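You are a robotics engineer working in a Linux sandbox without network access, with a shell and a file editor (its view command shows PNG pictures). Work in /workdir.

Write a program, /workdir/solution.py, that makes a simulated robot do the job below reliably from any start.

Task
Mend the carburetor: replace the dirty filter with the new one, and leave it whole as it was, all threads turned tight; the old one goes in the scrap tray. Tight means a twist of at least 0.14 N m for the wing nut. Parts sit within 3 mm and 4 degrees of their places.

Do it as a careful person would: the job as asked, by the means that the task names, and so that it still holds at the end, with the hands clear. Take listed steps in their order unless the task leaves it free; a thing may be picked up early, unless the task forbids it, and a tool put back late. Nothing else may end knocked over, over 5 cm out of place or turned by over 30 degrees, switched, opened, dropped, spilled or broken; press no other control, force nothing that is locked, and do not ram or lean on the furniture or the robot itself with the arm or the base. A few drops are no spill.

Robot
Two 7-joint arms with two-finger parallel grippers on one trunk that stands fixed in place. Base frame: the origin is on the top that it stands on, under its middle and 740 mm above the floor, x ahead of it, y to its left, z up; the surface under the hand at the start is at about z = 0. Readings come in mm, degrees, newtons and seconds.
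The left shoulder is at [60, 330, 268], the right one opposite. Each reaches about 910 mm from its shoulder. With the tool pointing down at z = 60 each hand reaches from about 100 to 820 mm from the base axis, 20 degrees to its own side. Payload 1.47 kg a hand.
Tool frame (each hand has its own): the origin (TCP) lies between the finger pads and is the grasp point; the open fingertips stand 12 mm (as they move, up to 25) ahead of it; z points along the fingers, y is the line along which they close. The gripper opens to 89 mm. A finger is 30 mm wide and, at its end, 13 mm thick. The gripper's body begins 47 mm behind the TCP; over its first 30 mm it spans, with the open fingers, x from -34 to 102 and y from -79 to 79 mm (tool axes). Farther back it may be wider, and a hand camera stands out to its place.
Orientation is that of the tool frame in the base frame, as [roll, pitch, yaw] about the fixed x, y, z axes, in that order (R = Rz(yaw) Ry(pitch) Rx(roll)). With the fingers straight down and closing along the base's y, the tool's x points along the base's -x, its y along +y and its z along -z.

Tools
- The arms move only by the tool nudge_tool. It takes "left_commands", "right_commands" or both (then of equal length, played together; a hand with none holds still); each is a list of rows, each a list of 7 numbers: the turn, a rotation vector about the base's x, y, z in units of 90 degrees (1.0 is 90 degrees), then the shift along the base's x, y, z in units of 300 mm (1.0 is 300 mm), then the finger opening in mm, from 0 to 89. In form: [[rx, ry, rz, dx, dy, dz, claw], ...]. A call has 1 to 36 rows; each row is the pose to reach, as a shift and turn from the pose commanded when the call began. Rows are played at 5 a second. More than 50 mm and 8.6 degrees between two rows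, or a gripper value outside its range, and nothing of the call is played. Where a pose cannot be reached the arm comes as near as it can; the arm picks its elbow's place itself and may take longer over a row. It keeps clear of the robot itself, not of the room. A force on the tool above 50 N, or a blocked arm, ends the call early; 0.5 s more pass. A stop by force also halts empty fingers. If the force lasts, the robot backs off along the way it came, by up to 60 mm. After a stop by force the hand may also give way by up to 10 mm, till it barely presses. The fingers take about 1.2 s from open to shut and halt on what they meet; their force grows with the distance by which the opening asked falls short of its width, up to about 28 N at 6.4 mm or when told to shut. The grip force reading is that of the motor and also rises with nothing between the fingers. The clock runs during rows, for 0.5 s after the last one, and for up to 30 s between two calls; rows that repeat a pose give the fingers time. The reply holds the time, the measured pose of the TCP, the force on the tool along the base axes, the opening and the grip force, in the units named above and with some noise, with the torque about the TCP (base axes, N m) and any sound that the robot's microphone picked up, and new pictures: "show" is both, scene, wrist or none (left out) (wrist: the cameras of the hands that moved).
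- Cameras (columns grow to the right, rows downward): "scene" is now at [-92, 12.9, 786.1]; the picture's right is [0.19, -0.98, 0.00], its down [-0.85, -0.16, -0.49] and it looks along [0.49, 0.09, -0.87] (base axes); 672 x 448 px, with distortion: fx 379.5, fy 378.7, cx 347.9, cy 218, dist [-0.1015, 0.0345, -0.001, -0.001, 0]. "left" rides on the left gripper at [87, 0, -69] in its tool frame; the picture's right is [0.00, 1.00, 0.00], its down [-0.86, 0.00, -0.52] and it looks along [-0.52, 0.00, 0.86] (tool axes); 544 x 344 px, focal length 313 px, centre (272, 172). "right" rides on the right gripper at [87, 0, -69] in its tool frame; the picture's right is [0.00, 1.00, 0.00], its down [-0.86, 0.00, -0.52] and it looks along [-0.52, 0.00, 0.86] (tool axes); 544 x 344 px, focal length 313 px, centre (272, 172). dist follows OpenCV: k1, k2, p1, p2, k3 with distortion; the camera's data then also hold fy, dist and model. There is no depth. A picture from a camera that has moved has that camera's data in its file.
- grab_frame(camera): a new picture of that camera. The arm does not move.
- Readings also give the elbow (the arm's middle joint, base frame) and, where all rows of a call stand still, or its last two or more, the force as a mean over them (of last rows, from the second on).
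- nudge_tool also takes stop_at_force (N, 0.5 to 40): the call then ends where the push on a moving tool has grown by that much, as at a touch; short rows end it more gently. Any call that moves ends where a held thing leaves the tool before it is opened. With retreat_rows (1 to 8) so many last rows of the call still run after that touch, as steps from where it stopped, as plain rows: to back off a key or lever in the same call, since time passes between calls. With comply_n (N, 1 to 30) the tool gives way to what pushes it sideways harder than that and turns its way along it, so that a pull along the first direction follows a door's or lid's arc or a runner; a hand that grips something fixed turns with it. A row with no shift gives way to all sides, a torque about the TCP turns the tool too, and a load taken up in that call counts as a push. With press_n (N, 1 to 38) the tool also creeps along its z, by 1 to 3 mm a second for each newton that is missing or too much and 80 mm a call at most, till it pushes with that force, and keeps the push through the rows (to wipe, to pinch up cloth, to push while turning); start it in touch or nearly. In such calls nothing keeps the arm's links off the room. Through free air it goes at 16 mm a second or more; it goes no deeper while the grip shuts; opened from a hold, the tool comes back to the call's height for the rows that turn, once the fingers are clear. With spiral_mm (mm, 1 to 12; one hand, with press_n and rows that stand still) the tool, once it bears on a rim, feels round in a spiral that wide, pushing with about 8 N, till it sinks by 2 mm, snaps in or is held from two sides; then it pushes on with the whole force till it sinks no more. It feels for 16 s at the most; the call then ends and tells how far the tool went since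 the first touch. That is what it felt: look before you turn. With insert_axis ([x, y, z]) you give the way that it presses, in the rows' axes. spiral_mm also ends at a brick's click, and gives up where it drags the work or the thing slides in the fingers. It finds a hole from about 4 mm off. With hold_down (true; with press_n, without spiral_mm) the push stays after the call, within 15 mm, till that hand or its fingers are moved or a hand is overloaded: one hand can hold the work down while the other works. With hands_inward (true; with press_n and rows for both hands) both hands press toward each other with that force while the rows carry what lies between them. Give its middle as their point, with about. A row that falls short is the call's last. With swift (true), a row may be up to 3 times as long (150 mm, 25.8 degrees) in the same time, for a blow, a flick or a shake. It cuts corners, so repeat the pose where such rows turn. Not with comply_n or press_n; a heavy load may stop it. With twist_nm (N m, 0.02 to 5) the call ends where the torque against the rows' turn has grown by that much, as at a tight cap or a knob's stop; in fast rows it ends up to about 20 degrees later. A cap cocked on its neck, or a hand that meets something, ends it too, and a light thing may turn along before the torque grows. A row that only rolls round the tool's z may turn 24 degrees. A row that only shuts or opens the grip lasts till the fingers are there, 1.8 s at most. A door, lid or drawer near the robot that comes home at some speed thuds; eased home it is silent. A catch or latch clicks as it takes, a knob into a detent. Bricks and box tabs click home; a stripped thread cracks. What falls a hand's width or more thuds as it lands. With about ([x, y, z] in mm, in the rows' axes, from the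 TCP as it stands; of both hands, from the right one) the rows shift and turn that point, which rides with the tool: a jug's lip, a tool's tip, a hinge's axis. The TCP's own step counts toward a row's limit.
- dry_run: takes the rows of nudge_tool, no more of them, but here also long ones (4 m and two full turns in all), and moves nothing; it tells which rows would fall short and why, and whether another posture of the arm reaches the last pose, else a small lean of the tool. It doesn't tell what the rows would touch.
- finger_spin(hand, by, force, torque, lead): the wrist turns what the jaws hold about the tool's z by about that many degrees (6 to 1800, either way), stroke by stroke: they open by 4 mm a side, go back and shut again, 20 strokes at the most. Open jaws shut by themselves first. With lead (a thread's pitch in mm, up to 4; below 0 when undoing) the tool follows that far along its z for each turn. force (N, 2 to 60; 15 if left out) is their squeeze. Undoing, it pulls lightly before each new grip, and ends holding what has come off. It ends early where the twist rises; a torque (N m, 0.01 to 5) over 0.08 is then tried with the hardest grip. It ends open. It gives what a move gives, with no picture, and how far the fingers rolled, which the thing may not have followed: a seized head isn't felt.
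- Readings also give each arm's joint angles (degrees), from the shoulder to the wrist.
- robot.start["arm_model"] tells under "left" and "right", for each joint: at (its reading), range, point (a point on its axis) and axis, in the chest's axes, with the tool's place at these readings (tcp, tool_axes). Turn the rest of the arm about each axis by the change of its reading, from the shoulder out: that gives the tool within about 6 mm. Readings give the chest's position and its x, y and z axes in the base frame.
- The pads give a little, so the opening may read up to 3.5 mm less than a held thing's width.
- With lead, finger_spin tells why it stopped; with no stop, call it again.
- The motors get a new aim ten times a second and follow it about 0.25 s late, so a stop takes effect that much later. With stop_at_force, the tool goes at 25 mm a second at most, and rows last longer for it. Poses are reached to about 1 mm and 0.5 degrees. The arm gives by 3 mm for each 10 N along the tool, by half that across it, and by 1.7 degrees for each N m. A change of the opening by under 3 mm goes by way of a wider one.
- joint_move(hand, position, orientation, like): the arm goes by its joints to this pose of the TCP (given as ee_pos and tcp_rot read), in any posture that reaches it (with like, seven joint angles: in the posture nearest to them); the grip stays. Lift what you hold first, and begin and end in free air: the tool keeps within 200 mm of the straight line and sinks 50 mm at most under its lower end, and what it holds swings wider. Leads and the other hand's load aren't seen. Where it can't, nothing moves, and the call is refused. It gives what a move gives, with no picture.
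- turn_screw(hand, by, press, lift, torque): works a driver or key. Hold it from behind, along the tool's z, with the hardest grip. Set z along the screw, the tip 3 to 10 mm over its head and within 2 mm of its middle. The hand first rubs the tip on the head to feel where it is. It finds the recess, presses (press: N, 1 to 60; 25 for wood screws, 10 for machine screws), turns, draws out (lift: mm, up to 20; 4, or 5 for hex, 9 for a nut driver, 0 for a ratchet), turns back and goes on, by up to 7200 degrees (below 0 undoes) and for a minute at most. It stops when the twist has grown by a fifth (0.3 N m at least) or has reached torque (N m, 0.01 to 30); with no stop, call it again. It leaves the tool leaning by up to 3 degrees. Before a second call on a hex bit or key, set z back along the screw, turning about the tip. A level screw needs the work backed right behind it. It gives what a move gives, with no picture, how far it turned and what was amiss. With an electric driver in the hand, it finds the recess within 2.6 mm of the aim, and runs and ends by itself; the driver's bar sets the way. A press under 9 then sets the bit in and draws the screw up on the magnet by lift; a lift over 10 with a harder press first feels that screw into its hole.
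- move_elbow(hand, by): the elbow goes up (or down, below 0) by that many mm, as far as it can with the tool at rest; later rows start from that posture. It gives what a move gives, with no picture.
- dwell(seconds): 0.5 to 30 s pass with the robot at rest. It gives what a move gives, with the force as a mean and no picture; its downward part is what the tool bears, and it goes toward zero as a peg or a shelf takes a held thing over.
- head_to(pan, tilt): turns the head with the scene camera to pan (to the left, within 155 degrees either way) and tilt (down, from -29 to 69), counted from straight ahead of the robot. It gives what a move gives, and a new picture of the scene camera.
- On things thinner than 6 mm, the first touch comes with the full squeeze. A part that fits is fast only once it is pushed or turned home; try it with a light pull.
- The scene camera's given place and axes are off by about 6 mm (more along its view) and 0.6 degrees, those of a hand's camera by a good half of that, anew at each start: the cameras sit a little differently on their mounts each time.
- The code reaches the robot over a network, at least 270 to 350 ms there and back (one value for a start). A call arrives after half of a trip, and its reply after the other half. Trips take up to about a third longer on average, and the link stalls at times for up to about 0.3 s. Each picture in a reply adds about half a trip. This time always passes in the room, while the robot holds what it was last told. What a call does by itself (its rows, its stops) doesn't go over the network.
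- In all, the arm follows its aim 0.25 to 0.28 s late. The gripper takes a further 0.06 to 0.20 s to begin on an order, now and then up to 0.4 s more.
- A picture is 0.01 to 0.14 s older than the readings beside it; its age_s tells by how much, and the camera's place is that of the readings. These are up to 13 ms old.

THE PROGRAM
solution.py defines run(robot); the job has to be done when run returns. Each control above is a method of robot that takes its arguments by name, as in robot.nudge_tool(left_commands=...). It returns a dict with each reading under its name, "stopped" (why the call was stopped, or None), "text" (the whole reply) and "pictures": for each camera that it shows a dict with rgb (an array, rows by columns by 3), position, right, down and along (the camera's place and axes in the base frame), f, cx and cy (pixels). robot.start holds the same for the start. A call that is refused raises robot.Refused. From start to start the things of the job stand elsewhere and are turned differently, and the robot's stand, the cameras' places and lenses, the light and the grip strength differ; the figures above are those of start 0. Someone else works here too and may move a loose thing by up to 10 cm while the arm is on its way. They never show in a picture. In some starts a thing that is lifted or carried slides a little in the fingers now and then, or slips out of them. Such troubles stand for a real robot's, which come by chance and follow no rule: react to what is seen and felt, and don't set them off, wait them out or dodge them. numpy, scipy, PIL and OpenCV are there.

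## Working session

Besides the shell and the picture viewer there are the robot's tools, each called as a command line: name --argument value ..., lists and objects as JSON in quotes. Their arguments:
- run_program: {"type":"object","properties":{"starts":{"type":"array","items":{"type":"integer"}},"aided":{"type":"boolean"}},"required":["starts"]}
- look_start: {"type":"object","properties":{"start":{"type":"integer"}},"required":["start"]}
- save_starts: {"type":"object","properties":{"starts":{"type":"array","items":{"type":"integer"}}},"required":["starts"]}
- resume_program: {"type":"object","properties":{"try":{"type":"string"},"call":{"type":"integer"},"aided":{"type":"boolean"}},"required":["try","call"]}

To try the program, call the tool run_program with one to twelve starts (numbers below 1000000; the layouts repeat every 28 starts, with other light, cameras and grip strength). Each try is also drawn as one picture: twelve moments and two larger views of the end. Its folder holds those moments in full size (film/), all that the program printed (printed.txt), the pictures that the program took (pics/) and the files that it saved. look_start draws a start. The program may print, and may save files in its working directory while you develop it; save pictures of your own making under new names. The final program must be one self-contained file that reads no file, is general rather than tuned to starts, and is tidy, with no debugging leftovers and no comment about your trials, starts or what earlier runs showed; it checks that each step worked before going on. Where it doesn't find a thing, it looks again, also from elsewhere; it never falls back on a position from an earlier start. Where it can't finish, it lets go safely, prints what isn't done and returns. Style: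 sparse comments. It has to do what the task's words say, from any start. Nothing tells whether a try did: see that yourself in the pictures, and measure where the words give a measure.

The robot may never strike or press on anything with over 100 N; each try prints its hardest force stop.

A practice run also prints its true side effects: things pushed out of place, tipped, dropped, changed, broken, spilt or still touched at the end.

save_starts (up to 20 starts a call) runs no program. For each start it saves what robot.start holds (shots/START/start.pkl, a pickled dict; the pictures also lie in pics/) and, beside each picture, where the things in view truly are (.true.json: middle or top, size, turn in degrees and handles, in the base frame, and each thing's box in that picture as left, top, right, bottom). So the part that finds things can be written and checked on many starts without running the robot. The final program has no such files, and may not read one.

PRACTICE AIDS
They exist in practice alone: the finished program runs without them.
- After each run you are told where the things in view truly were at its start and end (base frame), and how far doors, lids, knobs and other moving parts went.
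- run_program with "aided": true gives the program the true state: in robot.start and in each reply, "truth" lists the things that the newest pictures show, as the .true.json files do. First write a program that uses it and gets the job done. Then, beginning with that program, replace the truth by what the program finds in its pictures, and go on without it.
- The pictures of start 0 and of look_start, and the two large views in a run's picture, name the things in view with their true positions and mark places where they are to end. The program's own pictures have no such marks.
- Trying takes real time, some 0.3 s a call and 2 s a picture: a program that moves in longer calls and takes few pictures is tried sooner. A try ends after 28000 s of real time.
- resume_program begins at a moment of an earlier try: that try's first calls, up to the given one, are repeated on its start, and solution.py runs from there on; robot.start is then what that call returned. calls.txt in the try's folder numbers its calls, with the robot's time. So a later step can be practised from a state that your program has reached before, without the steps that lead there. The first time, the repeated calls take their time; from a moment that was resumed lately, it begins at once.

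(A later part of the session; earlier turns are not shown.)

```bash
cd /workdir; grep -n -B4 -A3 'Trying again: the scrap' runs/041_start137/log.txt | cut -c1-170; n=$(grep -n 'Trying again: the wing nut slipped' runs/041_start137/log.txt | head -1 | cut -d: -f1); tail -n +$n runs/041_start137/log.txt | grep '^find\|^Trying\|^lower\|RAISED\|^check' | cut -c1-170
```

```text
195-  pic 20 left
196-check_hold  dirty filter [279.6 313.6 212.1] yaw -2 tilt 0.3 e0.80 c1.00 s0.32 TRUE [280.0, 312.0, 237.0] yaw 88.0 tilt 1 err [-0.4  1.4  0.1] off [-0.  70.  47.3]
197-  pic 21 left
198-track RAISED Slipped('the scrap tray is no longer there')
199:Trying again: the scrap tray is no longer there.
200-  pic 22 scene
201-free_spot [ 250. -155.    0.] dirty filter [279.6 313.6 212.1] yaw -2 tilt 0.3 e0.56 c1.00 s0.25 TRUE [280.0, 312.0, 237.0] yaw 88.0 tilt 1 err [-0.4  1.4  0.1]
202-  . l nudge 16  [318.2, -162.0, 259.3] a84 l0 w 21.9 F [ 0.6  0.3 -2.2] Mz 0.01 j3 12 j7 -31 el 129 t 295.3
Trying again: the wing nut slipped out.
find  wing nut [ 357.8 -189.3   11.2] yaw -106 tilt 120.1 e0.81 c1.00 s1.00 TRUE [350.0, -188.0, 6.0] yaw 74.0 tilt 120 err [-0.1  0.9  0.4]
lower -2.2 wing nut [449.2 -95.8  -2.2] yaw -22 tilt 0.3 e0.92 c1.00 s1.00 TRUE [446.0, -94.0, 7.0] yaw 51.0 tilt 89 err [ 3.2 -1.7  0.3]
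find  wing nut [454.1 -98.3   8.3] yaw -129 tilt 91.4 e0.84 c0.98 s1.00 TRUE [446.0, -93.0, 7.0] yaw 51.0 tilt 90 err [0.7 0.6 1. ]
lower 0.7 wing nut [ 411.2 -364.6    0.8] yaw 12 tilt 1.5 e0.86 c1.00 s1.00 TRUE [402.0, -360.0, 7.0] yaw 63.0 tilt 90 err [ 9.  -4.5  3.2]
find  wing nut [ 409.7 -363.6    6.6] yaw -117 tilt 86.8 e0.85 c1.00 s1.00 TRUE [401.0, -360.0, 7.0] yaw 63.0 tilt 90 err [0.2 0.6 0.1]
lower 0.2 wing nut [ 389.4 -429.6    0.2] yaw 110 tilt 0.5 e0.81 c0.92 s1.00 TRUE [390.0, -427.0, 12.0] yaw 173.0 tilt 28 err [-0.6 -2.6 -2.3]
find  wing nut [ 390.8 -419.8   -0. ] yaw -7 tilt 0.0 e0.75 c0.79 s1.00 TRUE [391.0, -421.0, 10.0] yaw 173.0 tilt 0 err [-0.2  1.2 -0.5]
check_hold  wing nut [300.   30.4 232.2] yaw 176 tilt 0.4 e0.72 c1.00 s1.00 TRUE [301.0, 30.0, 242.0] yaw -4.0 tilt 0 err [-1.   0.4 -0.3] off [ 0.5  0.8 28.3]
check_hold  wing nut [300.4  31.7 190.5] yaw 176 tilt 0.4 e0.71 c1.00 s1.00 TRUE [301.0, 31.0, 201.0] yaw -4.0 tilt 0 err [-0.6  0.7 -1. ] off [ 0.6  0.8 28.5]
lower -1.2 wing nut [299.6  30.7 181.3] yaw 176 tilt 0.3 e0.71 c1.00 s1.00 TRUE [300.0, 30.0, 191.0] yaw -4.0 tilt 0 err [-0.4  0.7 -0.2]
```

```bash
cd /workdir; ls; ls dev; wc -l dev/core.py; cat dev/build.sh; cat dev/sum.sh
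```

```text
__pycache__
dev
pics
runs
shots
solution.py
start0
aided.py
build.sh
cfg.py
col.py
core.py
core_v1.py
core_v2.py
core_v3.py
debug.py
e1.py
ed.py
holds.pkl
kin.py
lib0.py
m0.png
m12.png
m24.png
mont.py
mot0.py
mounts.pkl
mountsL.pkl
ortho.py
ov.py
pk.py
pr.sh
r18.npy
sum.sh
t1.py
t10.py
t11.py
t12.py
t13.py
t14.py
t15.py
t16.py
t17.py
t18.py
t19.py
t2.py
t20.py
t21.py
t22.py
t23.py
t24.py
t3.py
t4.py
t5.py
t6.py
t7.py
t8.py
t9.py
v.png
v2.png
vis.py
x1.py
x_near.py
x_nut.py
x_side.py
x_stand.py
z.py
1202 dev/core.py
#!/bin/bash
cd /workdir; cat dev/core.py dev/debug.py "$@" > solution.py; python -m py_compile solution.py
#!/bin/bash
# summary of a batch's logs
cd /workdir; for d in runs/$1_*; do n=$(grep -c 'leant' $d/log.txt); [ $n != 0 ] && echo "$d leant $n"; done
grep -h '^tighten' runs/$1_*/log.txt | cut -c1-13 | sort | uniq -c
grep -h '>>' runs/$1_*/log.txt | sed 's/[0-9.-]\+/N/g' | sort | uniq -c | sort -rn | grep -v 'as much as was asked\|torque grew' | cut -c1-150
python - "$1" <<'P'
import sys, glob, re, numpy as np
for log in sorted(glob.glob(f'/workdir/runs/{sys.argv[1]}_*/log.txt')):
    t = open(log).read(); F = [np.array(m.split(), float) for m in re.findall(r' F \[(.*?)\]', t)]
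    f = max(F, key=np.linalg.norm)
    print(log[-11:-8], 'Fmax', f, 'nut lowers', re.findall(r'lower (\S+) wing nut \[ ?(?:29|30)', t), 'holds', ''.join(x[0] for x in re.findall(r'nut_holds (\w+)', t)), 'steps', len(re.findall(r'r nudge 2  ', t[t.rfind('torque grew'):])) - 2, 'stops', t.count('torque grew'))
P
```

```bash
cd /workdir; sed -n 1,420p dev/core.py
```

```text
"""Change the carburetor's air filter. Millimetres and degrees, base frame."""
import itertools
import math
from collections import namedtuple

import cv2
import numpy as np
from scipy.optimize import least_squares
from scipy.spatial.transform import Rotation

UP = np.array([0.0, 0.0, 1.0])
FLAT = np.array([1.0, 1.0, 0.0])
NONE = np.zeros(3)
LEVEL = np.eye(3)
DOWN = np.diag([-1.0, 1.0, -1.0])
RNG = np.random.default_rng(0)

# Heights of the carburetor's seats and of the tray's floor above the bench.
PAN, LID_SEAT, NUT_SEAT, STUD_TOP, TRAY_FLOOR = 98.0, 143.0, 174.0, 183.0, 4.0
PITCH, TIGHT = 1.25, 0.33       # mm a turn, N m
NUT_GRIP, NUT_OPENING = 27.5, 48
# The ways the nut comes to rest: tilt, roll about its bore, and the height of its underside's middle.
NUT_RESTS = np.array([(0, 0, 0)] * 3 + [(51, 39, 5.7), (51, -39, 5.7), (90, 16, 7.3), (90, -16, 7.3), (120, 0, 11.3)])
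SOLID = -1000
CAMERA = np.array([87.0, 0.0, -69.0])
TRAVEL = 260.0
ELBOW_LIMIT = -108.0


class Slipped(Exception):
    """This attempt went wrong; the part has to be looked for again."""


class Stuck(Exception):
    """The job cannot go on."""


# ---------------------------------------------------------------- geometry

def norm(v):
    return np.linalg.norm(v, axis=-1)


def unit(angle):
    a = np.radians(angle)
    return np.stack([np.cos(a), np.sin(a), 0 * a], -1)


def heading(v):
    return math.degrees(math.atan2(v[1], v[0]))


def near(angle, to, period=360):
    return to + (angle - to + period / 2) % period - period / 2


def ramp(x, zero, one):
    return np.clip((x - zero) / (one - zero), 0, 1)


def turned(vector):
    return Rotation.from_rotvec(vector, degrees=True).as_matrix()


def rotvec(turn):
    return Rotation.from_matrix(turn).as_rotvec(degrees=True)


def rz(angle):
    return turned(np.multiply.outer(angle, UP))


def lean_of(axis):
    """The turn vector that tips the vertical onto this axis."""
    side = np.cross(UP, axis)
    return side / (norm(side) + 1e-12) * math.degrees(math.acos(np.clip(axis[2], -1, 1)))


def attitude(yaw, lean):
    return turned(lean) @ rz(yaw) @ DOWN


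def yaw_and_lean(axes, about):
    lean = lean_of(-axes[:, 2])
    return near(heading(turned(-lean) @ -axes[:, 0]), about), lean


def grid(centre, reach, step, first=LEVEL[0], second=LEVEL[1]):
    a, b = np.meshgrid(*[np.arange(-reach, reach + step / 2, step)] * 2)
    return centre + np.outer(a, first) + np.outer(b, second)


def circle(radius, z, count=24):
    return radius * unit(np.arange(count) * 360 / count) + z * UP


def freedom(shifts=(), turns=()):
    return np.array([np.r_[s, NONE] for s in shifts] + [np.r_[NONE, t] for t in turns])


# ---------------------------------------------------------------- parts
# An edge sample is a point, a tangent, the normals of the two faces, and 1 if it also shows as a crease.

def normals_of(outline):
    side = np.roll(outline, -1, 0) - outline
    return np.c_[side[:, 1], -side[:, 0]] / norm(side)[:, None]


def lathe(profile, corners, step, crease=1):
    normals = normals_of(np.array(profile, float))
    rows = []
    for i in corners:
        r, z = profile[i]
        for out in circle(1, 0, round(2 * math.pi * r / step)):
            faces = [n[0] * out + n[1] * UP for n in (normals[i - 1], normals[i])]
            rows.append(np.r_[r * out + z * UP, np.cross(UP, out), faces[0], faces[1], crease])
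    return np.array(rows)


def prism(outline, low, high, step, sides, corners, crease=1, axes=LEVEL):
    outline = np.array(outline, float)
    normals = np.c_[normals_of(outline), np.zeros(len(outline))]
    lines = [(np.r_[outline[i], low], np.r_[outline[i], high], normals[i - 1], normals[i]) for i in corners]
    lines += [(np.r_[outline[i], z], np.r_[outline[(i + 1) % len(outline)], z], normals[i], end)
              for i in sides for z, end in ((low, -UP), (high, UP))]
    rows = []
    for a, b, n1, n2 in lines:
        count = max(1, round(norm(b - a) / step))
        for f in (np.arange(count) + 0.5) / count:
            rows.append(np.r_[(np.array([a + f * (b - a), (b - a) / norm(b - a), n1, n2]) @ axes).ravel(), crease])
    return np.array(rows)


Grip = namedtuple('Grip', 'point axes width opening cost', defaults=[0])


class Part:
    """A thing's looks and how to hold it. Its origin is the middle of its underside."""

    def __init__(self, name, edges, tone, face, colour, rings, grips=()):
        self.name, self.edges, self.tone = name, np.vstack(edges).astype(np.float32), tone
        self.face, self.colour = np.array(face, np.float32), colour
        self.rings = rings      # its bulk, as inner radius, outer radius and top
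        self.radius, self.height = np.max(rings, 0)[1:]
        self.grips = grips
        self.pos, self.turn = None, LEVEL

    @property
    def tilt(self):
        return norm(lean_of(self.turn[:, 2]))

    def lowest(self, pos, turn):
        return pos[2] + (self.edges[:, :3] @ turn[2]).min()


def make_lid():
    profile = [(0, 0), (86, 0), (86, 5), (83.1, 7.3), (24, 15), (22.5, 28.6), (20.2, 31), (0, 31)]
    grips = [Grip(40 * UP, rz(a) @ DOWN, 44.5, 75) for a in range(0, 360, 15)]
    return Part('lid', [lathe(profile, (1, 2, 3), 5), lathe(profile, (5, 6), 2.5)], 'any',
                np.vstack([circle(74, 8), circle(40, 13, 12)]), 'grey',
                [(SOLID, 86, 9), (SOLID, 55, 13), (SOLID, 23, 31)], grips)


def make_filter(name, tone, colour, profile, crease):
    grips = [Grip(69.3 * unit(a) + 46 * UP, turned(lean * unit(a)) @ rz(a + side) @ DOWN, 21, 44, 12 * abs(lean))
             for a in range(0, 360, 15) for side in (-90, 90) for lean in (0, -20, 20)]
    return Part(name, [lathe(profile, range(len(profile)), 4, crease)], tone,
                circle(69.5, 49.6, 40), colour, [(59, 80, 50)], grips)


def make_nut():
    wing = [(7.5, 3.5), (13.8, 5.9), (18.8, 12.8), (17.7, 18.8), (12, 19), (6.2, 10.7)]
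    edges = [lathe([(3.2, 0), (7.3, 0), (7.3, 10), (3.2, 10)], (1, 2, 3), 1.2),
             prism(circle(7.3, 0, 20)[:, :2], 0, 10, 1.2, (), range(20), 0)]
    edges += [prism(wing, -1.6, 1.6, 1.2, range(5), range(1, 5), 1, np.array([[s, 0, 0], UP, LEVEL[1]]))
              for s in (-1, 1)]
    face = [(s * x, 0, z) for s in (-1, 1) for x, z in ((5, 9), (9, 9), (12, 12), (15, 12), (15, 16))]
    return Part('wing nut', edges, 'any', face, 'grey', [(SOLID, 19, 19)],
                [Grip(NUT_GRIP * UP, rz(a) @ DOWN, 14.5, NUT_OPENING) for a in (0, 180)])


def make_tray():
    rim = prism(115 * np.array([(1, 1), (-1, 1), (-1, -1), (1, -1)]), 0, 35, 6, range(4), (), 0)
    return Part('scrap tray', [rim], 'yellow', grid(TRAY_FLOOR * UP, 90, 36), 'yellow',
                [(111, 116, 35), (SOLID, 116, TRAY_FLOOR)])


# ---------------------------------------------------------------- seeing

class View:
    def __init__(self, picture, mount=np.zeros(6), hidden=()):
        self.picture = picture
        self.focal = picture['f'], picture.get('fy', picture['f'])
        self.centre = picture['cx'] - 0.5, picture['cy'] - 0.5
        self.dist = np.array(picture.get('dist', np.zeros(5)), float)
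        self.rgb = cv2.GaussianBlur(picture['rgb'].astype(np.float32), (0, 0), 0.6)
        self.remount(mount)
        self.clear = np.zeros(self.rgb.shape[:2], np.float32)
        self.clear[2:-2, 2:-2] = 1
        for solid in hidden:
            cv2.fillConvexPoly(self.clear, cv2.convexHull(np.stack(self.pixels(solid), -1).astype(np.int32)), 0)
        self.maps = {}

    def remount(self, error):
        axes = np.array([self.picture[k] for k in ('right', 'down', 'along')], float)
        self.eye = self.picture['position'] + error[:3] @ axes
        self.axes = turned(-error[3:]) @ axes

    def lens(self, x, y):
        if self.dist.any():
            k1, k2, p1, p2, k3 = map(float, self.dist)
            r2 = np.minimum(x * x + y * y, 3)
            gain = 1 + r2 * (k1 + r2 * (k2 + r2 * k3))
            x, y = (x * gain + 2 * p1 * x * y + p2 * (r2 + 2 * x * x),
                    y * gain + 2 * p2 * x * y + p1 * (r2 + 2 * y * y))
        return tuple((a * f + c).astype(np.float32) for a, f, c in zip((x, y), self.focal, self.centre))

    def pixels(self, points):
        q = (points - self.eye) @ self.axes.T
        depth = np.maximum(q[..., 2], 5)
        return self.lens(q[..., 0] / depth, q[..., 1] / depth)

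    def sample(self, image, points):
        return cv2.remap(image, *(np.atleast_2d(a) for a in self.pixels(points)), cv2.INTER_LINEAR)

    def tone(self, name):
        if name not in self.maps:
            r, g, b = cv2.split(self.rgb)
            red, blue = np.log((r + 6) / (g + 6)), np.log((b + 6) / (g + 6))
            self.maps.update(
                any=np.log(self.rgb + 25) / 1.7,
                red=(r - g) / 100,
                orange=ramp(red, 0.2, 0.5) * ramp(red - blue, 0.3, 0.6),
                yellow=ramp(red - blue, 0.25, 0.6) * ramp(red, -0.2, 0.05) * ramp(red, 0.55, 0.35),
                grey=ramp(red + blue, -0.5, -0.1) * ramp(red - blue, 0.7, 0.4),
                green=ramp(red + blue, -0.15, -0.35) * ramp(red, 0, -0.15))
        return self.maps[name]

    def field(self, name, blur):
        """Edge strength and doubled edge direction, as two channels."""
        if (name, 0) not in self.maps:
            gx, gy = (np.atleast_3d(cv2.Scharr(self.tone(name), -1, *d, scale=1 / 32)) for d in ((1, 0), (0, 1)))
            field = np.stack([(gy * gy - gx * gx).sum(2), -2 * (gx * gy).sum(2)], -1)
            size = np.sqrt(norm(field)) + 1e-6
            self.maps[name, 0] = field * (self.clear / (size * (size + 0.06)))[..., None]
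        if (name, blur) not in self.maps:
            self.maps[name, blur] = cv2.GaussianBlur(self.maps[name, 0], (0, 0), blur)
        return self.maps[name, blur]

    def match(self, part, blur, centres, turns, skip=1):
        """For each pose: how well each edge and face sample agrees with the picture, and how much each counts."""
        point, tangent, n1, n2, crease = np.split(part.edges[::skip], (3, 6, 9, 12), 1)
        to_camera = (self.axes @ turns).astype(np.float32)
        offset = ((centres - self.eye) @ self.axes.T).astype(np.float32)
        eye = -np.einsum('nij,ni->nj', to_camera, offset)
        facing1, facing2 = (eye @ n.T - (n * point).sum(1) for n in (n1, n2))
        open_on = np.clip(np.minimum(facing1, facing2) * (4 / norm(eye))[:, None], 0, 1)
        shown = (facing1 * facing2 < 0) + open_on * crease.T

        def spin(vectors):
            return (to_camera.reshape(-1, 3) @ vectors.T).reshape(len(centres), 3, -1)

        def flatten(points):
            q = spin(points) + offset[..., None]
            depth = np.maximum(q[:, 2], 5)
            return q[:, 0] / depth, q[:, 1] / depth

        x, y = flatten(point)
        t = spin(tangent)
        tx, ty = t[:, 0] - x * t[:, 2], t[:, 1] - y * t[:, 2]
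        length2 = tx * tx + ty * ty + 1e-6
        at, on_face = self.lens(x, y), self.lens(*flatten(part.face))
        field = cv2.remap(self.field(part.tone, blur), *at, cv2.INTER_LINEAR)
        return ((field[..., 0] * (tx * tx - ty * ty) + field[..., 1] * 2 * tx * ty) / length2,
                shown * np.sqrt(np.minimum(length2, 1)) * cv2.remap(self.clear, *at, cv2.INTER_NEAREST),
                cv2.remap(self.tone(part.colour), *on_face, cv2.INTER_LINEAR),
                cv2.remap(self.clear, *on_face, cv2.INTER_NEAREST))


def score(views, part, blur, centres, turns, skip=1):
    total = np.zeros(len(centres))
    for view in views:
        for i in range(0, len(centres), 500):
            edge, weight, colour, clear = view.match(part, blur, centres[i:i + 500], turns[i:i + 500], skip)
            total[i:i + 500] += (edge * weight).mean(1) * max(1, blur / 2) + 0.08 * ((colour - 0.4) * clear).mean(1)
    return total / len(views)


def climb(views, part, centre, turn, free, blurs):
    """Cross-entropy search. Each row of free is a shift and a turn of one standard deviation."""
    mean, root, pivot = np.zeros(len(free)), np.eye(len(free)), turn[:, 2] * part.height / 2

    def poses(x):
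        step = np.atleast_2d(x) @ free
        spin = turned(step[:, 3:])
        return centre + pivot + step[:, :3] - spin @ pivot, spin @ turn

    for blur in np.repeat(blurs, 2 * len(free)):
        x = mean + RNG.standard_normal((20 * len(free), len(free))) @ root.T
        best = x[np.argsort(-score(views, part, blur, *poses(x)))[:len(x) // 5]]
        spread = 0.6 * (best - mean).T @ (best - mean) / len(best) + 0.4 * root @ root.T
        mean, root = best.mean(0), np.linalg.cholesky(spread + 1e-8 * np.eye(len(free)))
    return tuple(a[0] for a in poses(mean))


class Fit:
    def __init__(self, views, part, pos, turn):
        self.pos, self.turn = pos, turn
        self.score = score(views, part, 0.7, pos[None], turn[None])[0]
        edge, weight, colour, clear = (np.hstack(a) for a in zip(*(
            view.match(part, 0.7, pos[None], turn[None]) for view in views)))
        self.edges = ((edge > 0.2) * weight).sum() / (weight.sum() + 1e-6)
        self.colour = (colour * clear).sum() / (clear.sum() + 1e-6)
        self.seen = clear.mean()

    def good(self, edges=0.6, seen=0.5):
        return self.edges > edges and self.colour > 0.45 and self.seen > seen


def locate(views, part, centres, turns, free, tries=1):
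    """Fits reached from the most promising of the given poses, best first."""
    centres = np.atleast_2d(centres)
    turns = np.broadcast_to(turns, (len(centres), 3, 3))
    reach = np.abs(free[:, :3]).max() * views[0].focal[0] / norm(centres.mean(0) - views[0].eye)
    blurs = [b for b in (8, 4, 2) if b < reach] + [1.2, 0.7]
    promise = score(views, part, blurs[0], centres, turns, 3)
    fits = []
    for _ in range(min(tries, len(centres))):
        i = promise.argmax()
        fits.append(Fit(views, part, *climb(views, part, centres[i], turns[i], free, blurs)))
        alike = (turns * turns[i]).sum((1, 2)) > 2.7
        promise[alike & (norm(centres - centres[i]) < part.radius / 3)] = -np.inf
    return sorted(fits, key=lambda fit: -fit.score)


# ---------------------------------------------------------------- moving

def fingertip(width):
    return math.sqrt(55 ** 2 - (width / 2 - 8.9) ** 2) - 30


def gripper_points(width):
    """Points on the hand's underside, in the tool frame: fingers, knuckles, the box at its back, camera, body."""
    tip, y = fingertip(width), width / 2
    finger = [(y, tip), (y + 13, tip), (y + 20, tip - 25), (y + 28, -25), (max(y + 35, 55), -40)]
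    return np.vstack([[(x, s * y, z) for x in (-15, 0, 15) for s in (-1, 1) for y, z in finger],
                      [(x, y, -60) for x in (-8, 8) for y in (-86, 86)], [(-59, y, -78) for y in (-18, 0, 18)],
                      [(x, y, z) for x in (50, 80, 110) for y in (-24, 0, 24) for z in (-45, -90)],
                      circle(42, -47, 12), circle(52, -110, 12), *(circle(60, z, 12) for z in (-165, -220, -275))])


class Arm:
    def __init__(self, model, chest):
        self.points, self.tcp = np.array(model['point']) + chest, np.array(model['tcp']) + chest
        self.axes, self.tool = np.array(model['axis']), np.array(model['tool_axes']).T
        self.zero, self.range = np.array(model['at']), np.array(model['range'])

    def follow(self, joints, pos, axes):
        """One step toward a pose, the joints moving as little as they can. Also tells the elbow's place and the gap."""
        turn, shift, points, spindles = LEVEL, NONE, [], []
        for point, axis, bend in zip(self.points, self.axes, turned(self.axes * (joints - self.zero)[:, None])):
            points.append(turn @ point + shift)
            spindles.append(turn @ axis)
            turn, shift = turn @ bend, shift + turn @ (point - bend @ point)
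        tcp = turn @ self.tcp + shift
        effect = np.hstack([np.radians(np.cross(spindles, tcp - np.array(points))), spindles])
        gap = np.r_[pos - tcp, rotvec(axes @ (turn @ self.tool).T)]
        return joints + effect @ np.linalg.solve(effect.T @ effect + 1e-3 * np.eye(6), gap), points[3], norm(gap)


class Hand:
    def __init__(self, robot, side):
        self.robot, self.side = robot, side
        self.arm = Arm(robot.start['arm_model'][side], robot.start['chest position'])
        self.sign = 1 if side == 'right' else -1
        self.shoulder = np.array([60.0, -330.0 * self.sign, 268.0])
        self.mount = np.zeros(6)
        self.held = None
        self.read(robot.start)
        self.claw, self.parked = 80, False
        self.adopt(self.mid_yaw(self.pos))

    def read(self, reply):
        self.pos = np.array(reply[self.side + '_ee_pos'], float)
        self.axes = Rotation.from_euler('xyz', reply[self.side + '_tcp_rot'], degrees=True).as_matrix()
        self.width, self.joints = reply[self.side + '_gripper_width'], np.array(reply[self.side + '_joint angles'])
        self.force, self.torque = norm(reply[self.side + '_force']), reply[self.side + '_moment'][2]
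        if self.held:
            self.held.pos, self.held.turn = self.pos + self.axes @ self.offset, self.axes @ self.twist
        return reply['stopped']

    def adopt(self, about):
        """Take the measured pose for the commanded one."""
        self.aim = self.pos
        self.yaw, self.lean = yaw_and_lean(self.axes, about)

    def hold(self, part):
        self.held, self.offset, self.twist = part, (part.pos - self.pos) @ self.axes, self.axes.T @ part.turn

    def mid_yaw(self, pos):
        """The yaw that puts the last joint in the middle of its range."""
        return heading(pos - self.shoulder) - 180 * self.sign

    def path(self, start, end, step=35.0, swing=8.0, pivot=NONE, arc=False):
        """Poses that bring the tool's point pivot from start to end, straight or round the shoulder."""
        (a, yaw, lean), b = start, end[0]
        spin, tip = end[1] - yaw, end[2] - lean
        out_a, out_b = (a - self.shoulder) * FLAT, (b - self.shoulder) * FLAT
        sweep = near(heading(out_b) - heading(out_a), 0)
        length = max(norm(b - a), arc * max(norm(out_a), norm(out_b)) * math.radians(abs(sweep)))
        count = max(1, math.ceil(length / step), math.ceil((abs(spin) + norm(tip)) / swing))
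        poses = []
        for f in np.arange(1, count + 1) / count:
            point = a + f * (b - a)
            if arc:
                out = (norm(out_a) + f * (norm(out_b) - norm(out_a))) * unit(heading(out_a) + f * sweep)
                point = self.shoulder * FLAT + out + point[2] * UP
            poses.append((point - attitude(yaw + f * spin, lean + f * tip) @ pivot, yaw + f * spin, lean + f * tip))
        return poses
```

```bash
cd /workdir; sed -n 420,820p dev/core.py
```

```text
    def legs(self, to, axes):
        """Up, across and down, unless it is only a small correction."""
        yaw, lean = yaw_and_lean(axes, self.mid_yaw(to))
        turn = abs(yaw - self.yaw) + norm(lean - self.lean)
        if norm((to - self.aim) * FLAT) <= 25 and turn <= 20:
            return [((to, yaw, lean), False)] * int(norm(to - self.aim) > 2 or turn > 0.5)
        up = [((self.aim * FLAT + TRAVEL * UP, self.yaw, self.lean), False)] * int(self.aim[2] < TRAVEL - 15)
        down = [((to, yaw, lean), False)] * int(to[2] < TRAVEL - 2)
        return up + [((to * FLAT + max(TRAVEL, to[2]) * UP, yaw, lean), True)] + down

    def strain(self, to, axes):
        """Rehearse the way to a pose: the joints must keep off their ends, the elbow off the wall behind the robot."""
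        joints, start, back, room = self.joints, (self.aim, self.yaw, self.lean), math.inf, math.inf
        for end, arc in self.legs(to, axes):
            for pos, yaw, lean in self.path(start, end, arc=arc) + [end] * 2:
                joints, elbow, gap = self.arm.follow(joints, pos, attitude(yaw, lean))
                if end[0][2] <= start[0][2] or arc:
                    back = min(back, elbow[0] - ELBOW_LIMIT)
                    room = min(room, np.min((joints[:, None] - self.arm.range) * [1, -1]), 75 - abs(joints[3] - 100))
            if gap > 1 or back < 0 or room < 3:
                return math.inf
            start = end
        return 0.1 * max(0, 60 - back) ** 2 + max(0, 20 - room) ** 2

    def send(self, rows, **options):
        self.parked = False
        rows = [[float(x) for x in (*turn / 90, *shift / 300, self.claw)] for turn, shift in rows]
        stopped = self.read(self.robot.nudge_tool(**{self.side + '_commands': rows}, **options))
        if self.held and self.width < self.claw + 3:
            self.adopt(self.yaw)
            raise Slipped(f'the {self.held.name} slipped out')
        return stopped

    def open(self, claw):
        self.claw, self.held = min(claw, 89), None
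        self.send([(NONE, NONE)] * 2)

    def pinch(self, width):
        """Squeeze fully, but so that the fingers cannot snap onto the stud if the part slips out."""
        self.open(width - 10)
        return self.width - width

    def move(self, to, yaw=None, lean=None, step=35.0, swing=8.0, pivot=NONE, arc=False, **options):
        """Bring the tool's point pivot to a place. Tells why it stopped, if it did."""
        start = self.aim + attitude(self.yaw, self.lean) @ pivot, self.yaw, self.lean
        end = to, self.yaw if yaw is None else yaw, self.lean if lean is None else lean
        path = self.path(start, end, step, swing, pivot, arc)
        for chunk in (path[i:i + 35] for i in range(0, len(path), 35)):
            before, turn = self.aim, attitude(self.yaw, self.lean)
            rows = [(rotvec(attitude(y, t) @ turn.T), p - before) for p, y, t in chunk]
            stopped = self.send(rows + rows[-1:], **options)
            self.aim, yaw, lean = chunk[-1]
            if stopped and 'as much as was asked' in stopped and 'stop_at_force' in options:
                way = (self.aim - before) / norm(self.aim - before)
                self.aim = before + way * ((self.pos - before) @ way)
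            elif stopped or 'press_n' in options or norm(self.pos - self.aim) > 12:
                self.adopt((self.yaw + yaw) / 2)
                stopped = stopped or ('press_n' not in options and 'fell short')
            else:
                self.aim = self.aim + 0.2 * (self.force < 4) * (self.pos - self.aim)
                self.yaw, self.lean = yaw, lean
            if stopped:
                return stopped
        return None

    def go(self, *args, **options):
        stopped = self.move(*args, **options)
        if stopped:
            raise Slipped(stopped)

    def touch(self, to, force, step=5.0, **options):
        return bool(self.move(to, step=step, stop_at_force=force, **options))

    def rise(self, height=TRAVEL):
        if self.aim[2] < height - 15:
            self.go(self.aim * FLAT + height * UP)

    def travel(self, to, axes):
        for pose, arc in self.legs(to, axes):
            self.go(*pose, arc=arc)

    def park(self):
        if self.parked:
            return
        self.rise(320)
        pos, yaw = self.shoulder * FLAT + 410 * unit(-35 * self.sign) + 380 * UP, -105.0 * self.sign
        angles = Rotation.from_matrix(attitude(yaw, NONE)).as_euler('xyz', degrees=True)
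        self.read(self.robot.joint_move(hand=self.side, position=pos.tolist(), orientation=angles.tolist(),
                                        like=[25, -20, -48, 105, -15, 90, -96]))
        self.adopt(yaw)
        if norm(self.pos - pos) < 5:
            self.aim, self.yaw, self.lean, self.parked = pos, yaw, NONE, True

    def look(self, hidden=()):
        tip, y = fingertip(self.width), self.width / 2
        outline = (-1, 1.5), (9, 1.5), (16, -18), (30, -40), (-1, -45)
        fingers = [np.array([(x, s * (y + dy), tip + dz) for x in (-16, 16) for dy, dz in outline]) @ self.axes.T
                   + self.pos for s in (-1, 1)]
        picture = self.robot.grab_frame(camera=self.side)['pictures'][self.side]
        return View(picture, self.mount, [*fingers, *hidden])


# ---------------------------------------------------------------- the job

PLAN_STEP = 5
PLAN = grid(300 * LEVEL[0], 150 * PLAN_STEP, PLAN_STEP).reshape(301, 301, 3)


class Job:
    def __init__(self, robot):
        self.robot = robot
        self.hands = self.right, self.left = Hand(robot, 'right'), Hand(robot, 'left')
        self.hand = self.right
        self.lid, self.nut, self.tray = make_lid(), make_nut(), make_tray()
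        self.old = make_filter('dirty filter', 'any', 'grey', [(59.3, 0), (80, 0), (80, 49.4), (59.3, 49.4)], 1)
        self.new = make_filter('new filter', 'red', 'orange',
                               [(59.3, 43.8), (79.5, 43.8), (79.5, 49.6), (59.3, 49.6)], 0)
        self.stud, self.bench, self.head_mount = None, np.zeros(PLAN.shape[:2], np.uint8), np.zeros(6)
        self.taken, self.blocked = [], []       # spots and grips not to try again

    def use(self, hand):
        """One hand works at a time; the other waits far out."""
        if hand is not self.hand:
            self.hand.park()
            self.hand = hand
        return hand

    # ---- room to move

    def bulk(self, points, ignore):
        """For everything on the bench: how far the points are beside it, and how far above it."""
        posts = [(NONE, 55, 900), (self.right.shoulder, 70, 330), (self.left.shoulder, 70, 330),
                 (self.stud, 87, PAN + 6), (self.stud, 5, STUD_TOP)]
        for centre, radius, top in posts:
            yield norm((points - centre) * FLAT) - radius, points[:, 2] - top
        for part in (self.lid, self.nut, self.tray, self.old, self.new):
            if part is not ignore and part.pos is not None:
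                local = (points - part.pos) @ part.turn
                r = np.abs(local[:, :2]).max(1) if part is self.tray else norm(local[:, :2])
                for inner, outer, top in part.rings:
                    yield np.maximum(inner - r, r - outer), local[:, 2] - top if part.tilt < 90 else -local[:, 2]

    def clearance(self, points, ignore):
        gaps = [np.maximum(beside, 4 * above) for beside, above in self.bulk(points, ignore)]
        return np.min(gaps + [4 * points[:, 2]], 0)

    def ground(self, points, ignore):
        tops = [np.where(beside < 0, -above, 0) for beside, above in self.bulk(points * FLAT, ignore)]
        return np.max(tops, 0).clip(0)

    def choose(self, options, ignore):
        """The least awkward of the options (cost, hand, place, tool axes, opening, ...), or None if none will do."""
        ranked = []
        for option in options:
            cost, hand, pos, axes, opening = option[:5]
            gaps = self.clearance(pos + 2 * UP + gripper_points(opening) @ axes.T, ignore)
            crowded = any(norm((pos - other.shoulder) * FLAT) < 235 for other in self.hands if other is not hand)
            if gaps.min() > 3 and not crowded and axes[2, 2] < -0.4:
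                effort = 0.2 * abs(yaw_and_lean(axes, hand.mid_yaw(pos))[0] - hand.yaw) + 80 * (hand is not self.hand)
                ranked.append((cost + effort + 40 * (ramp(gaps, 30, 0) ** 2).sum(), option))
        least, best = math.inf, None
        for cost, option in sorted(ranked, key=lambda entry: entry[0]):
            if cost >= least:
                break
            cost += option[1].strain(*option[2:4])
            if cost < least:
                least, best = cost, option
        return best

    def free_spot(self, part):
        """A place on the bare bench, on the right arm's side of the carburetor. The lid has the first choice."""
        def inside(mask):
            return PLAN_STEP * cv2.distanceTransform(mask.astype(np.uint8), cv2.DIST_L2, 5)

        covered = 1 - self.bare(self.scene()).astype(np.float32)
        edge = inside(self.bench)
        free = (self.clearance(PLAN.reshape(-1, 3) + UP, part) > 0).reshape(edge.shape)
        for centre in [ring.pos for ring in (self.old, self.new) if ring is not part] + self.taken:
            free &= norm((PLAN - centre) * FLAT) > 60
        away = norm(PLAN - self.stud)
        reach = [norm((PLAN - hand.shoulder) * FLAT) for hand in (self.right, self.hand)]
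        amiss = np.max([195 - away, 260 - np.min(reach, 0), np.max(reach, 0) - 600,
                        200 - PLAN[..., 0], PLAN[..., 1] - self.stud[1] + 90, 0 * away], 0)
        liked = np.minimum(reach[0], 350) - 0.15 * abs(away - 230) + 0.5 * np.minimum(edge, 140) - 20 * amiss
        for thing in [self.lid] * (part is self.nut and not self.is_aside(self.lid)) + [part]:
            room = np.minimum(inside(free), edge + 20) - thing.radius
            unseen = cv2.blur(covered, (round(2 * thing.radius / PLAN_STEP),) * 2)
            merit = liked + np.minimum(room, 60) + 20 * np.minimum(room - 22, 0) - 300 * unseen
            spot = PLAN.reshape(-1, 3)[merit.argmax()]
            free &= norm(PLAN - spot) > thing.radius
        return spot

    # ---- finding things

    def scene(self):
        return View(self.robot.grab_frame(camera='scene')['pictures']['scene'], self.head_mount)

    def bare(self, view):
        """Where on the plan the bench's top shows."""
        green = cv2.medianBlur(view.sample(view.tone('green'), PLAN), 3) > 0.5
        _, patches = cv2.connectedComponents(green.astype(np.uint8))
        self.bench |= green & (patches == np.bincount(patches[green], minlength=1).argmax())
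        if self.bench.any():
            cv2.fillConvexPoly(self.bench, cv2.convexHull(cv2.findNonZero(self.bench)), 1)
        return green

    def on_bench(self, points):
        column, row = np.rint((points - PLAN[0, 0]) / PLAN_STEP).astype(int).clip(0, len(PLAN) - 1).T[:2]
        posts = [norm((points - centre) * FLAT) for centre in (NONE, self.right.shoulder, self.left.shoulder)]
        return (self.bench[row, column] > 0) & (np.min(posts, 0) > 110) & (points[..., 0] > 0)

    def overviews(self):
        """Pictures of the bench from the head, turned another way each time."""
        self.left.park()
        self.right.park()
        yield self.scene()
        for pan in (-35, 35, 0):
            yield View(self.robot.head_to(pan=pan, tilt=62)['pictures']['scene'], self.head_mount)

    def level_fits(self, views, part, around, reach, heights, tries=3):
        centres = np.vstack([grid(around * FLAT + z * UP, reach, 10) for z in heights])
        if part is self.tray:
            return locate(views, part, np.repeat(centres, 3, 0), rz(RNG.uniform(0, 90, 3 * len(centres))),
                          freedom(8 * LEVEL[:2], [8 * UP]), tries)
        return locate(views, part, centres, rz(heading(part.turn[:, 0])), freedom(8 * LEVEL[:2]), tries)

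    def tilted_fits(self, views, part, around, reach, count=60000):
        tilt = RNG.uniform(0, 1, count) ** 1.5 * 90
        turns = turned(tilt[:, None] * unit(RNG.uniform(0, 360, count))) @ rz(heading(part.turn[:, 0]))
        middle = around * FLAT + RNG.uniform(-reach, reach, (count, 3)) * FLAT
        base = np.where(norm(middle - self.stud) < 130, RNG.uniform(0, STUD_TOP, count), RNG.uniform(0, 15, count))
        middle[:, 2] = base + part.radius * np.sin(np.radians(tilt)) + part.height / 2 * turns[:, 2, 2]
        centres = middle - part.height / 2 * turns[:, :, 2]
        return locate(views, part, centres, turns, freedom(8 * LEVEL, 8 * LEVEL[:2]), 6)

    def nut_fits(self, views, around, reach, count=24000):
        """The nut is tried, standing and lying, wherever the picture is busy on top of a thing or amid bare bench."""
        view = views[0]
        size = round(28 * view.focal[0] / norm(around - view.eye))
        busy = cv2.GaussianBlur(norm(view.field('any', 0.7)), (0, 0), size / 5) - norm(view.field('any', size / 5))
        ring = cv2.circle(np.zeros((2 * size + 1,) * 2, np.float32), (size, size), size, 1)
        bare = ramp(cv2.filter2D(view.tone('green') + view.tone('yellow'), -1, ring / ring.sum()), 0.65, 0.85)

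        def likely(points):
            on_sight = points + (view.eye - points) * ((LID_SEAT - points[:, 2:]) / (view.eye[2] - points[:, 2:]))
            shown = norm((on_sight - self.stud) * FLAT) > 78
            return np.where(points[:, 2] > PAN, 1, shown * view.sample(bare, points)[0]) * self.on_bench(points)

        points = grid(around * FLAT, reach, 3)
        points = np.vstack([points, points + np.outer(self.ground(points, self.nut).clip(0, NUT_SEAT), UP)])
        chance = (view.sample(busy, points + 8 * UP)[0].clip(0) * likely(points + 8 * UP)) ** 2 + 1e-12
        middle = points[RNG.choice(len(points), count, p=chance / chance.sum())] + RNG.normal(0, 2, (count, 3)) * FLAT
        tilt, roll, lift = RNG.choice(NUT_RESTS, count).T
        turns = rz(RNG.uniform(0, 360, count)) @ turned(np.outer(tilt, LEVEL[0])) @ rz(roll)
        centres = middle + np.outer(lift, UP) - 8 * turns[:, :, 2] * FLAT
        fits = locate(views, self.nut, centres, turns, freedom(3 * LEVEL[:2], [10 * UP]), 10)
        return [fit for fit in fits if likely(fit.pos + 8 * fit.turn[None, :, 2]) > 0.5]

    def search(self, views, part, around, reach):
        if part is self.nut:
            return self.nut_fits(views, around, reach)
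        heights = {self.tray: [0], self.lid: [0, LID_SEAT]}.get(part, [0, PAN])
        fits = self.level_fits(views, part, around, reach, heights)
        if part is not self.tray and not fits[0].good(0.8):
            fits += self.tilted_fits(views, part, around, reach)
        return sorted(fits, key=lambda fit: -fit.score)

    def guesses(self, part):
        last = self.stud if part.pos is None else part.pos
        if part.pos is not None:
            yield last * FLAT + self.ground(last[None], part) * UP
        if part is not self.nut:        # too small for the head's camera
            for view in self.overviews():
                yield from (fit.pos for fit in self.search([view], part, self.stud, 450)[:2] if fit.good(0.45))
        places = grid(self.stud, 525, 150)
        yield from sorted(places[self.on_bench(places)], key=lambda place: norm(place - last))

    def hover(self, target, hands, avoid):
        """Take a picture of this place from above, at a yaw unlike those to avoid."""
        options = []
        for hand, yaw in itertools.product(self.hands, range(0, 360, 15)):
            axes = attitude(yaw, NONE)
            pos = target * FLAT + (0.45 * (TRAVEL - CAMERA[2] - target[2]) - CAMERA[0]) * axes[:, 0] + TRAVEL * UP
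            sight = np.linspace(target + 60 * UP, pos + axes @ CAMERA, 20)
            cost = 10 * (self.clearance(sight, None) < 15).sum() + 500 * (hand not in hands)
            options.append((cost + sum(3 * max(0, 80 - abs(near(yaw - a, 0))) for a in avoid), hand, pos, axes, 80))
        best = self.choose(options, None)
        if best is None:
            return None
        _, hand, pos, axes, opening = best
        self.use(hand).claw = opening
        hand.travel(pos, axes)
        return hand.look()

    def find(self, part, hands):
        for guess in self.guesses(part):
            part.pos, yaws, views = None, [], []
            for _ in range(3):
                view = self.hover(guess, hands, yaws)
                if view is None:
                    break
                views.insert(0, view)
                fit = next(iter(self.search(views, part, guess, 150)), None)
                if not (fit and fit.good(0.4, 0.25)):
                    break
                if norm((fit.pos - guess) * FLAT) > 60:
                    guess, views = fit.pos, []
                elif self.settle(views, part, fit):
                    return
                else:
                    guess = fit.pos
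                    yaws.append(self.hand.yaw)
        raise Stuck(f'the {part.name} is not to be found')

    def settle(self, views, part, fit):
        """Accept a fit: one view will do for a thing that stands level, a tilted one takes two."""
        if part is self.nut:
            free = freedom(LEVEL[:2], [3 * UP]) if fit.pos[2] < 1 else freedom(2 * LEVEL, 4 * LEVEL)
            fit = locate(views, part, fit.pos, fit.turn, free)[0]
        elif part is not self.tray:
            loose = locate(views, part, fit.pos, fit.turn, freedom(2 * LEVEL, 2 * fit.turn.T[:2]))[0]
            standing = fit.turn[2, 2] > 0.9999 and fit.pos[2] < 5 and fit.good(0.7)
            if not (standing and loose.turn[2, 2] > 0.999 and loose.pos[2] < 2.5):
                fit = loose
        if not fit.good() or (len(views) < 2 and not (fit.turn[2, 2] > 0.9994 and fit.good(0.66))):
            return False
        part.pos, part.turn = fit.pos, fit.turn
        return True

    def track(self, part, slack=0, hidden=()):
        """Follow a part that may have been pushed along the bench. Tells how far it is from where it was."""
        free = freedom(3 * LEVEL[:2], [5 * UP] if part in (self.nut, self.tray) else [])
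        fit = locate([self.hand.look(hidden)], part, grid(part.pos, 40, 3), part.turn, free, 2)[0]
        if not fit.good(seen=0.08):
            raise Slipped(f'the {part.name} is no longer there')
        moved = norm(fit.pos - part.pos)
        if moved > slack:
            part.pos, part.turn = fit.pos, fit.turn
        return moved

    def check_hold(self):
        """Measure how the part sits between the pads."""
        hand = self.hand
        part, (x, y, z) = hand.held, hand.axes.T
        view = hand.look()
        shifts, free = grid(NONE, 20, 1.5, x, z), freedom([1.5 * x, y, 1.5 * z], [2 * y])
        if part is self.nut:        # too small for its distance to show
            across = np.cross(y, part.pos + 9 * UP - view.eye) / norm(part.pos - view.eye)
            shifts, free = np.outer(np.arange(-10, 11), across), freedom([1.5 * across, y], [6 * z])
        for swings in ([0], range(-30, 31, 6)):
            spin = turned(np.outer(np.repeat(swings, len(shifts)), y))
            seeds = hand.pos + spin @ (part.pos - hand.pos) + np.tile(shifts, (len(swings), 1))
            fit = locate([view], part, seeds, spin @ part.turn, free, 3)[0]
            if fit.good(0.6, 0.15):
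                break
        if not fit.good(0.5, 0.15):
            raise Slipped(f'the {part.name} sits badly in the hand')
        part.pos, part.turn = fit.pos, fit.turn
        hand.hold(part)

    def calibrate(self, hand, part, poses, known):
        """Find how the hand's camera sits on its mount from views of a part on the stud, and the stud if unknown."""
        views, seen = [], []
        for yaw, height in poses:
            hand.travel(self.stud - 10 * unit(yaw) + height * UP, attitude(yaw, NONE))
            view = hand.look()
            fit = locate([view], part, grid(part.pos, 40, 4), LEVEL, freedom(4 * LEVEL), 2)[0]
            if not fit.good():
                return None
            if not known:
                self.stud = fit.pos * FLAT
                part.pos = self.stud + part.pos[2] * UP
            views.append(view)
            seen.append(view.axes @ (fit.pos - view.eye))

        def errors(x):
            stud = part.pos + np.r_[x[6:], 0]
            rows = [x / [4, 4, 4, 0.3, 0.3, 0.3, *[0.1 if known else 10] * 2]]
            for view, spot in zip(views, seen):
                view.remount(x[:6])
                rows.append((view.axes @ (stud - view.eye) - spot) / [0.25, 0.25, 0.5])
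            return np.concatenate(rows)

        x = least_squares(errors, np.zeros(8), loss='soft_l1').x
        if np.abs(errors(x)).max() > 8:
            return None
        hand.mount = x[:6]
        if not known:
            self.stud = self.stud + np.r_[x[6:], 0]
        return views

    def survey(self):
        hand = self.right
        for view in self.overviews():
            rough = self.level_fits([view], self.lid, np.array([300, 0, 0]), 500, [LID_SEAT])[0]
            if not rough.good() or hand.strain(rough.pos + 100 * UP, attitude(hand.mid_yaw(rough.pos), NONE)) > 100:
                continue
            self.lid.pos, self.stud = rough.pos, rough.pos * FLAT
            mid = hand.mid_yaw(self.stud)
            poses = [(mid + 125, 310), (mid + 35, 245), (mid - 55, 300), (mid - 145, 245)]
```

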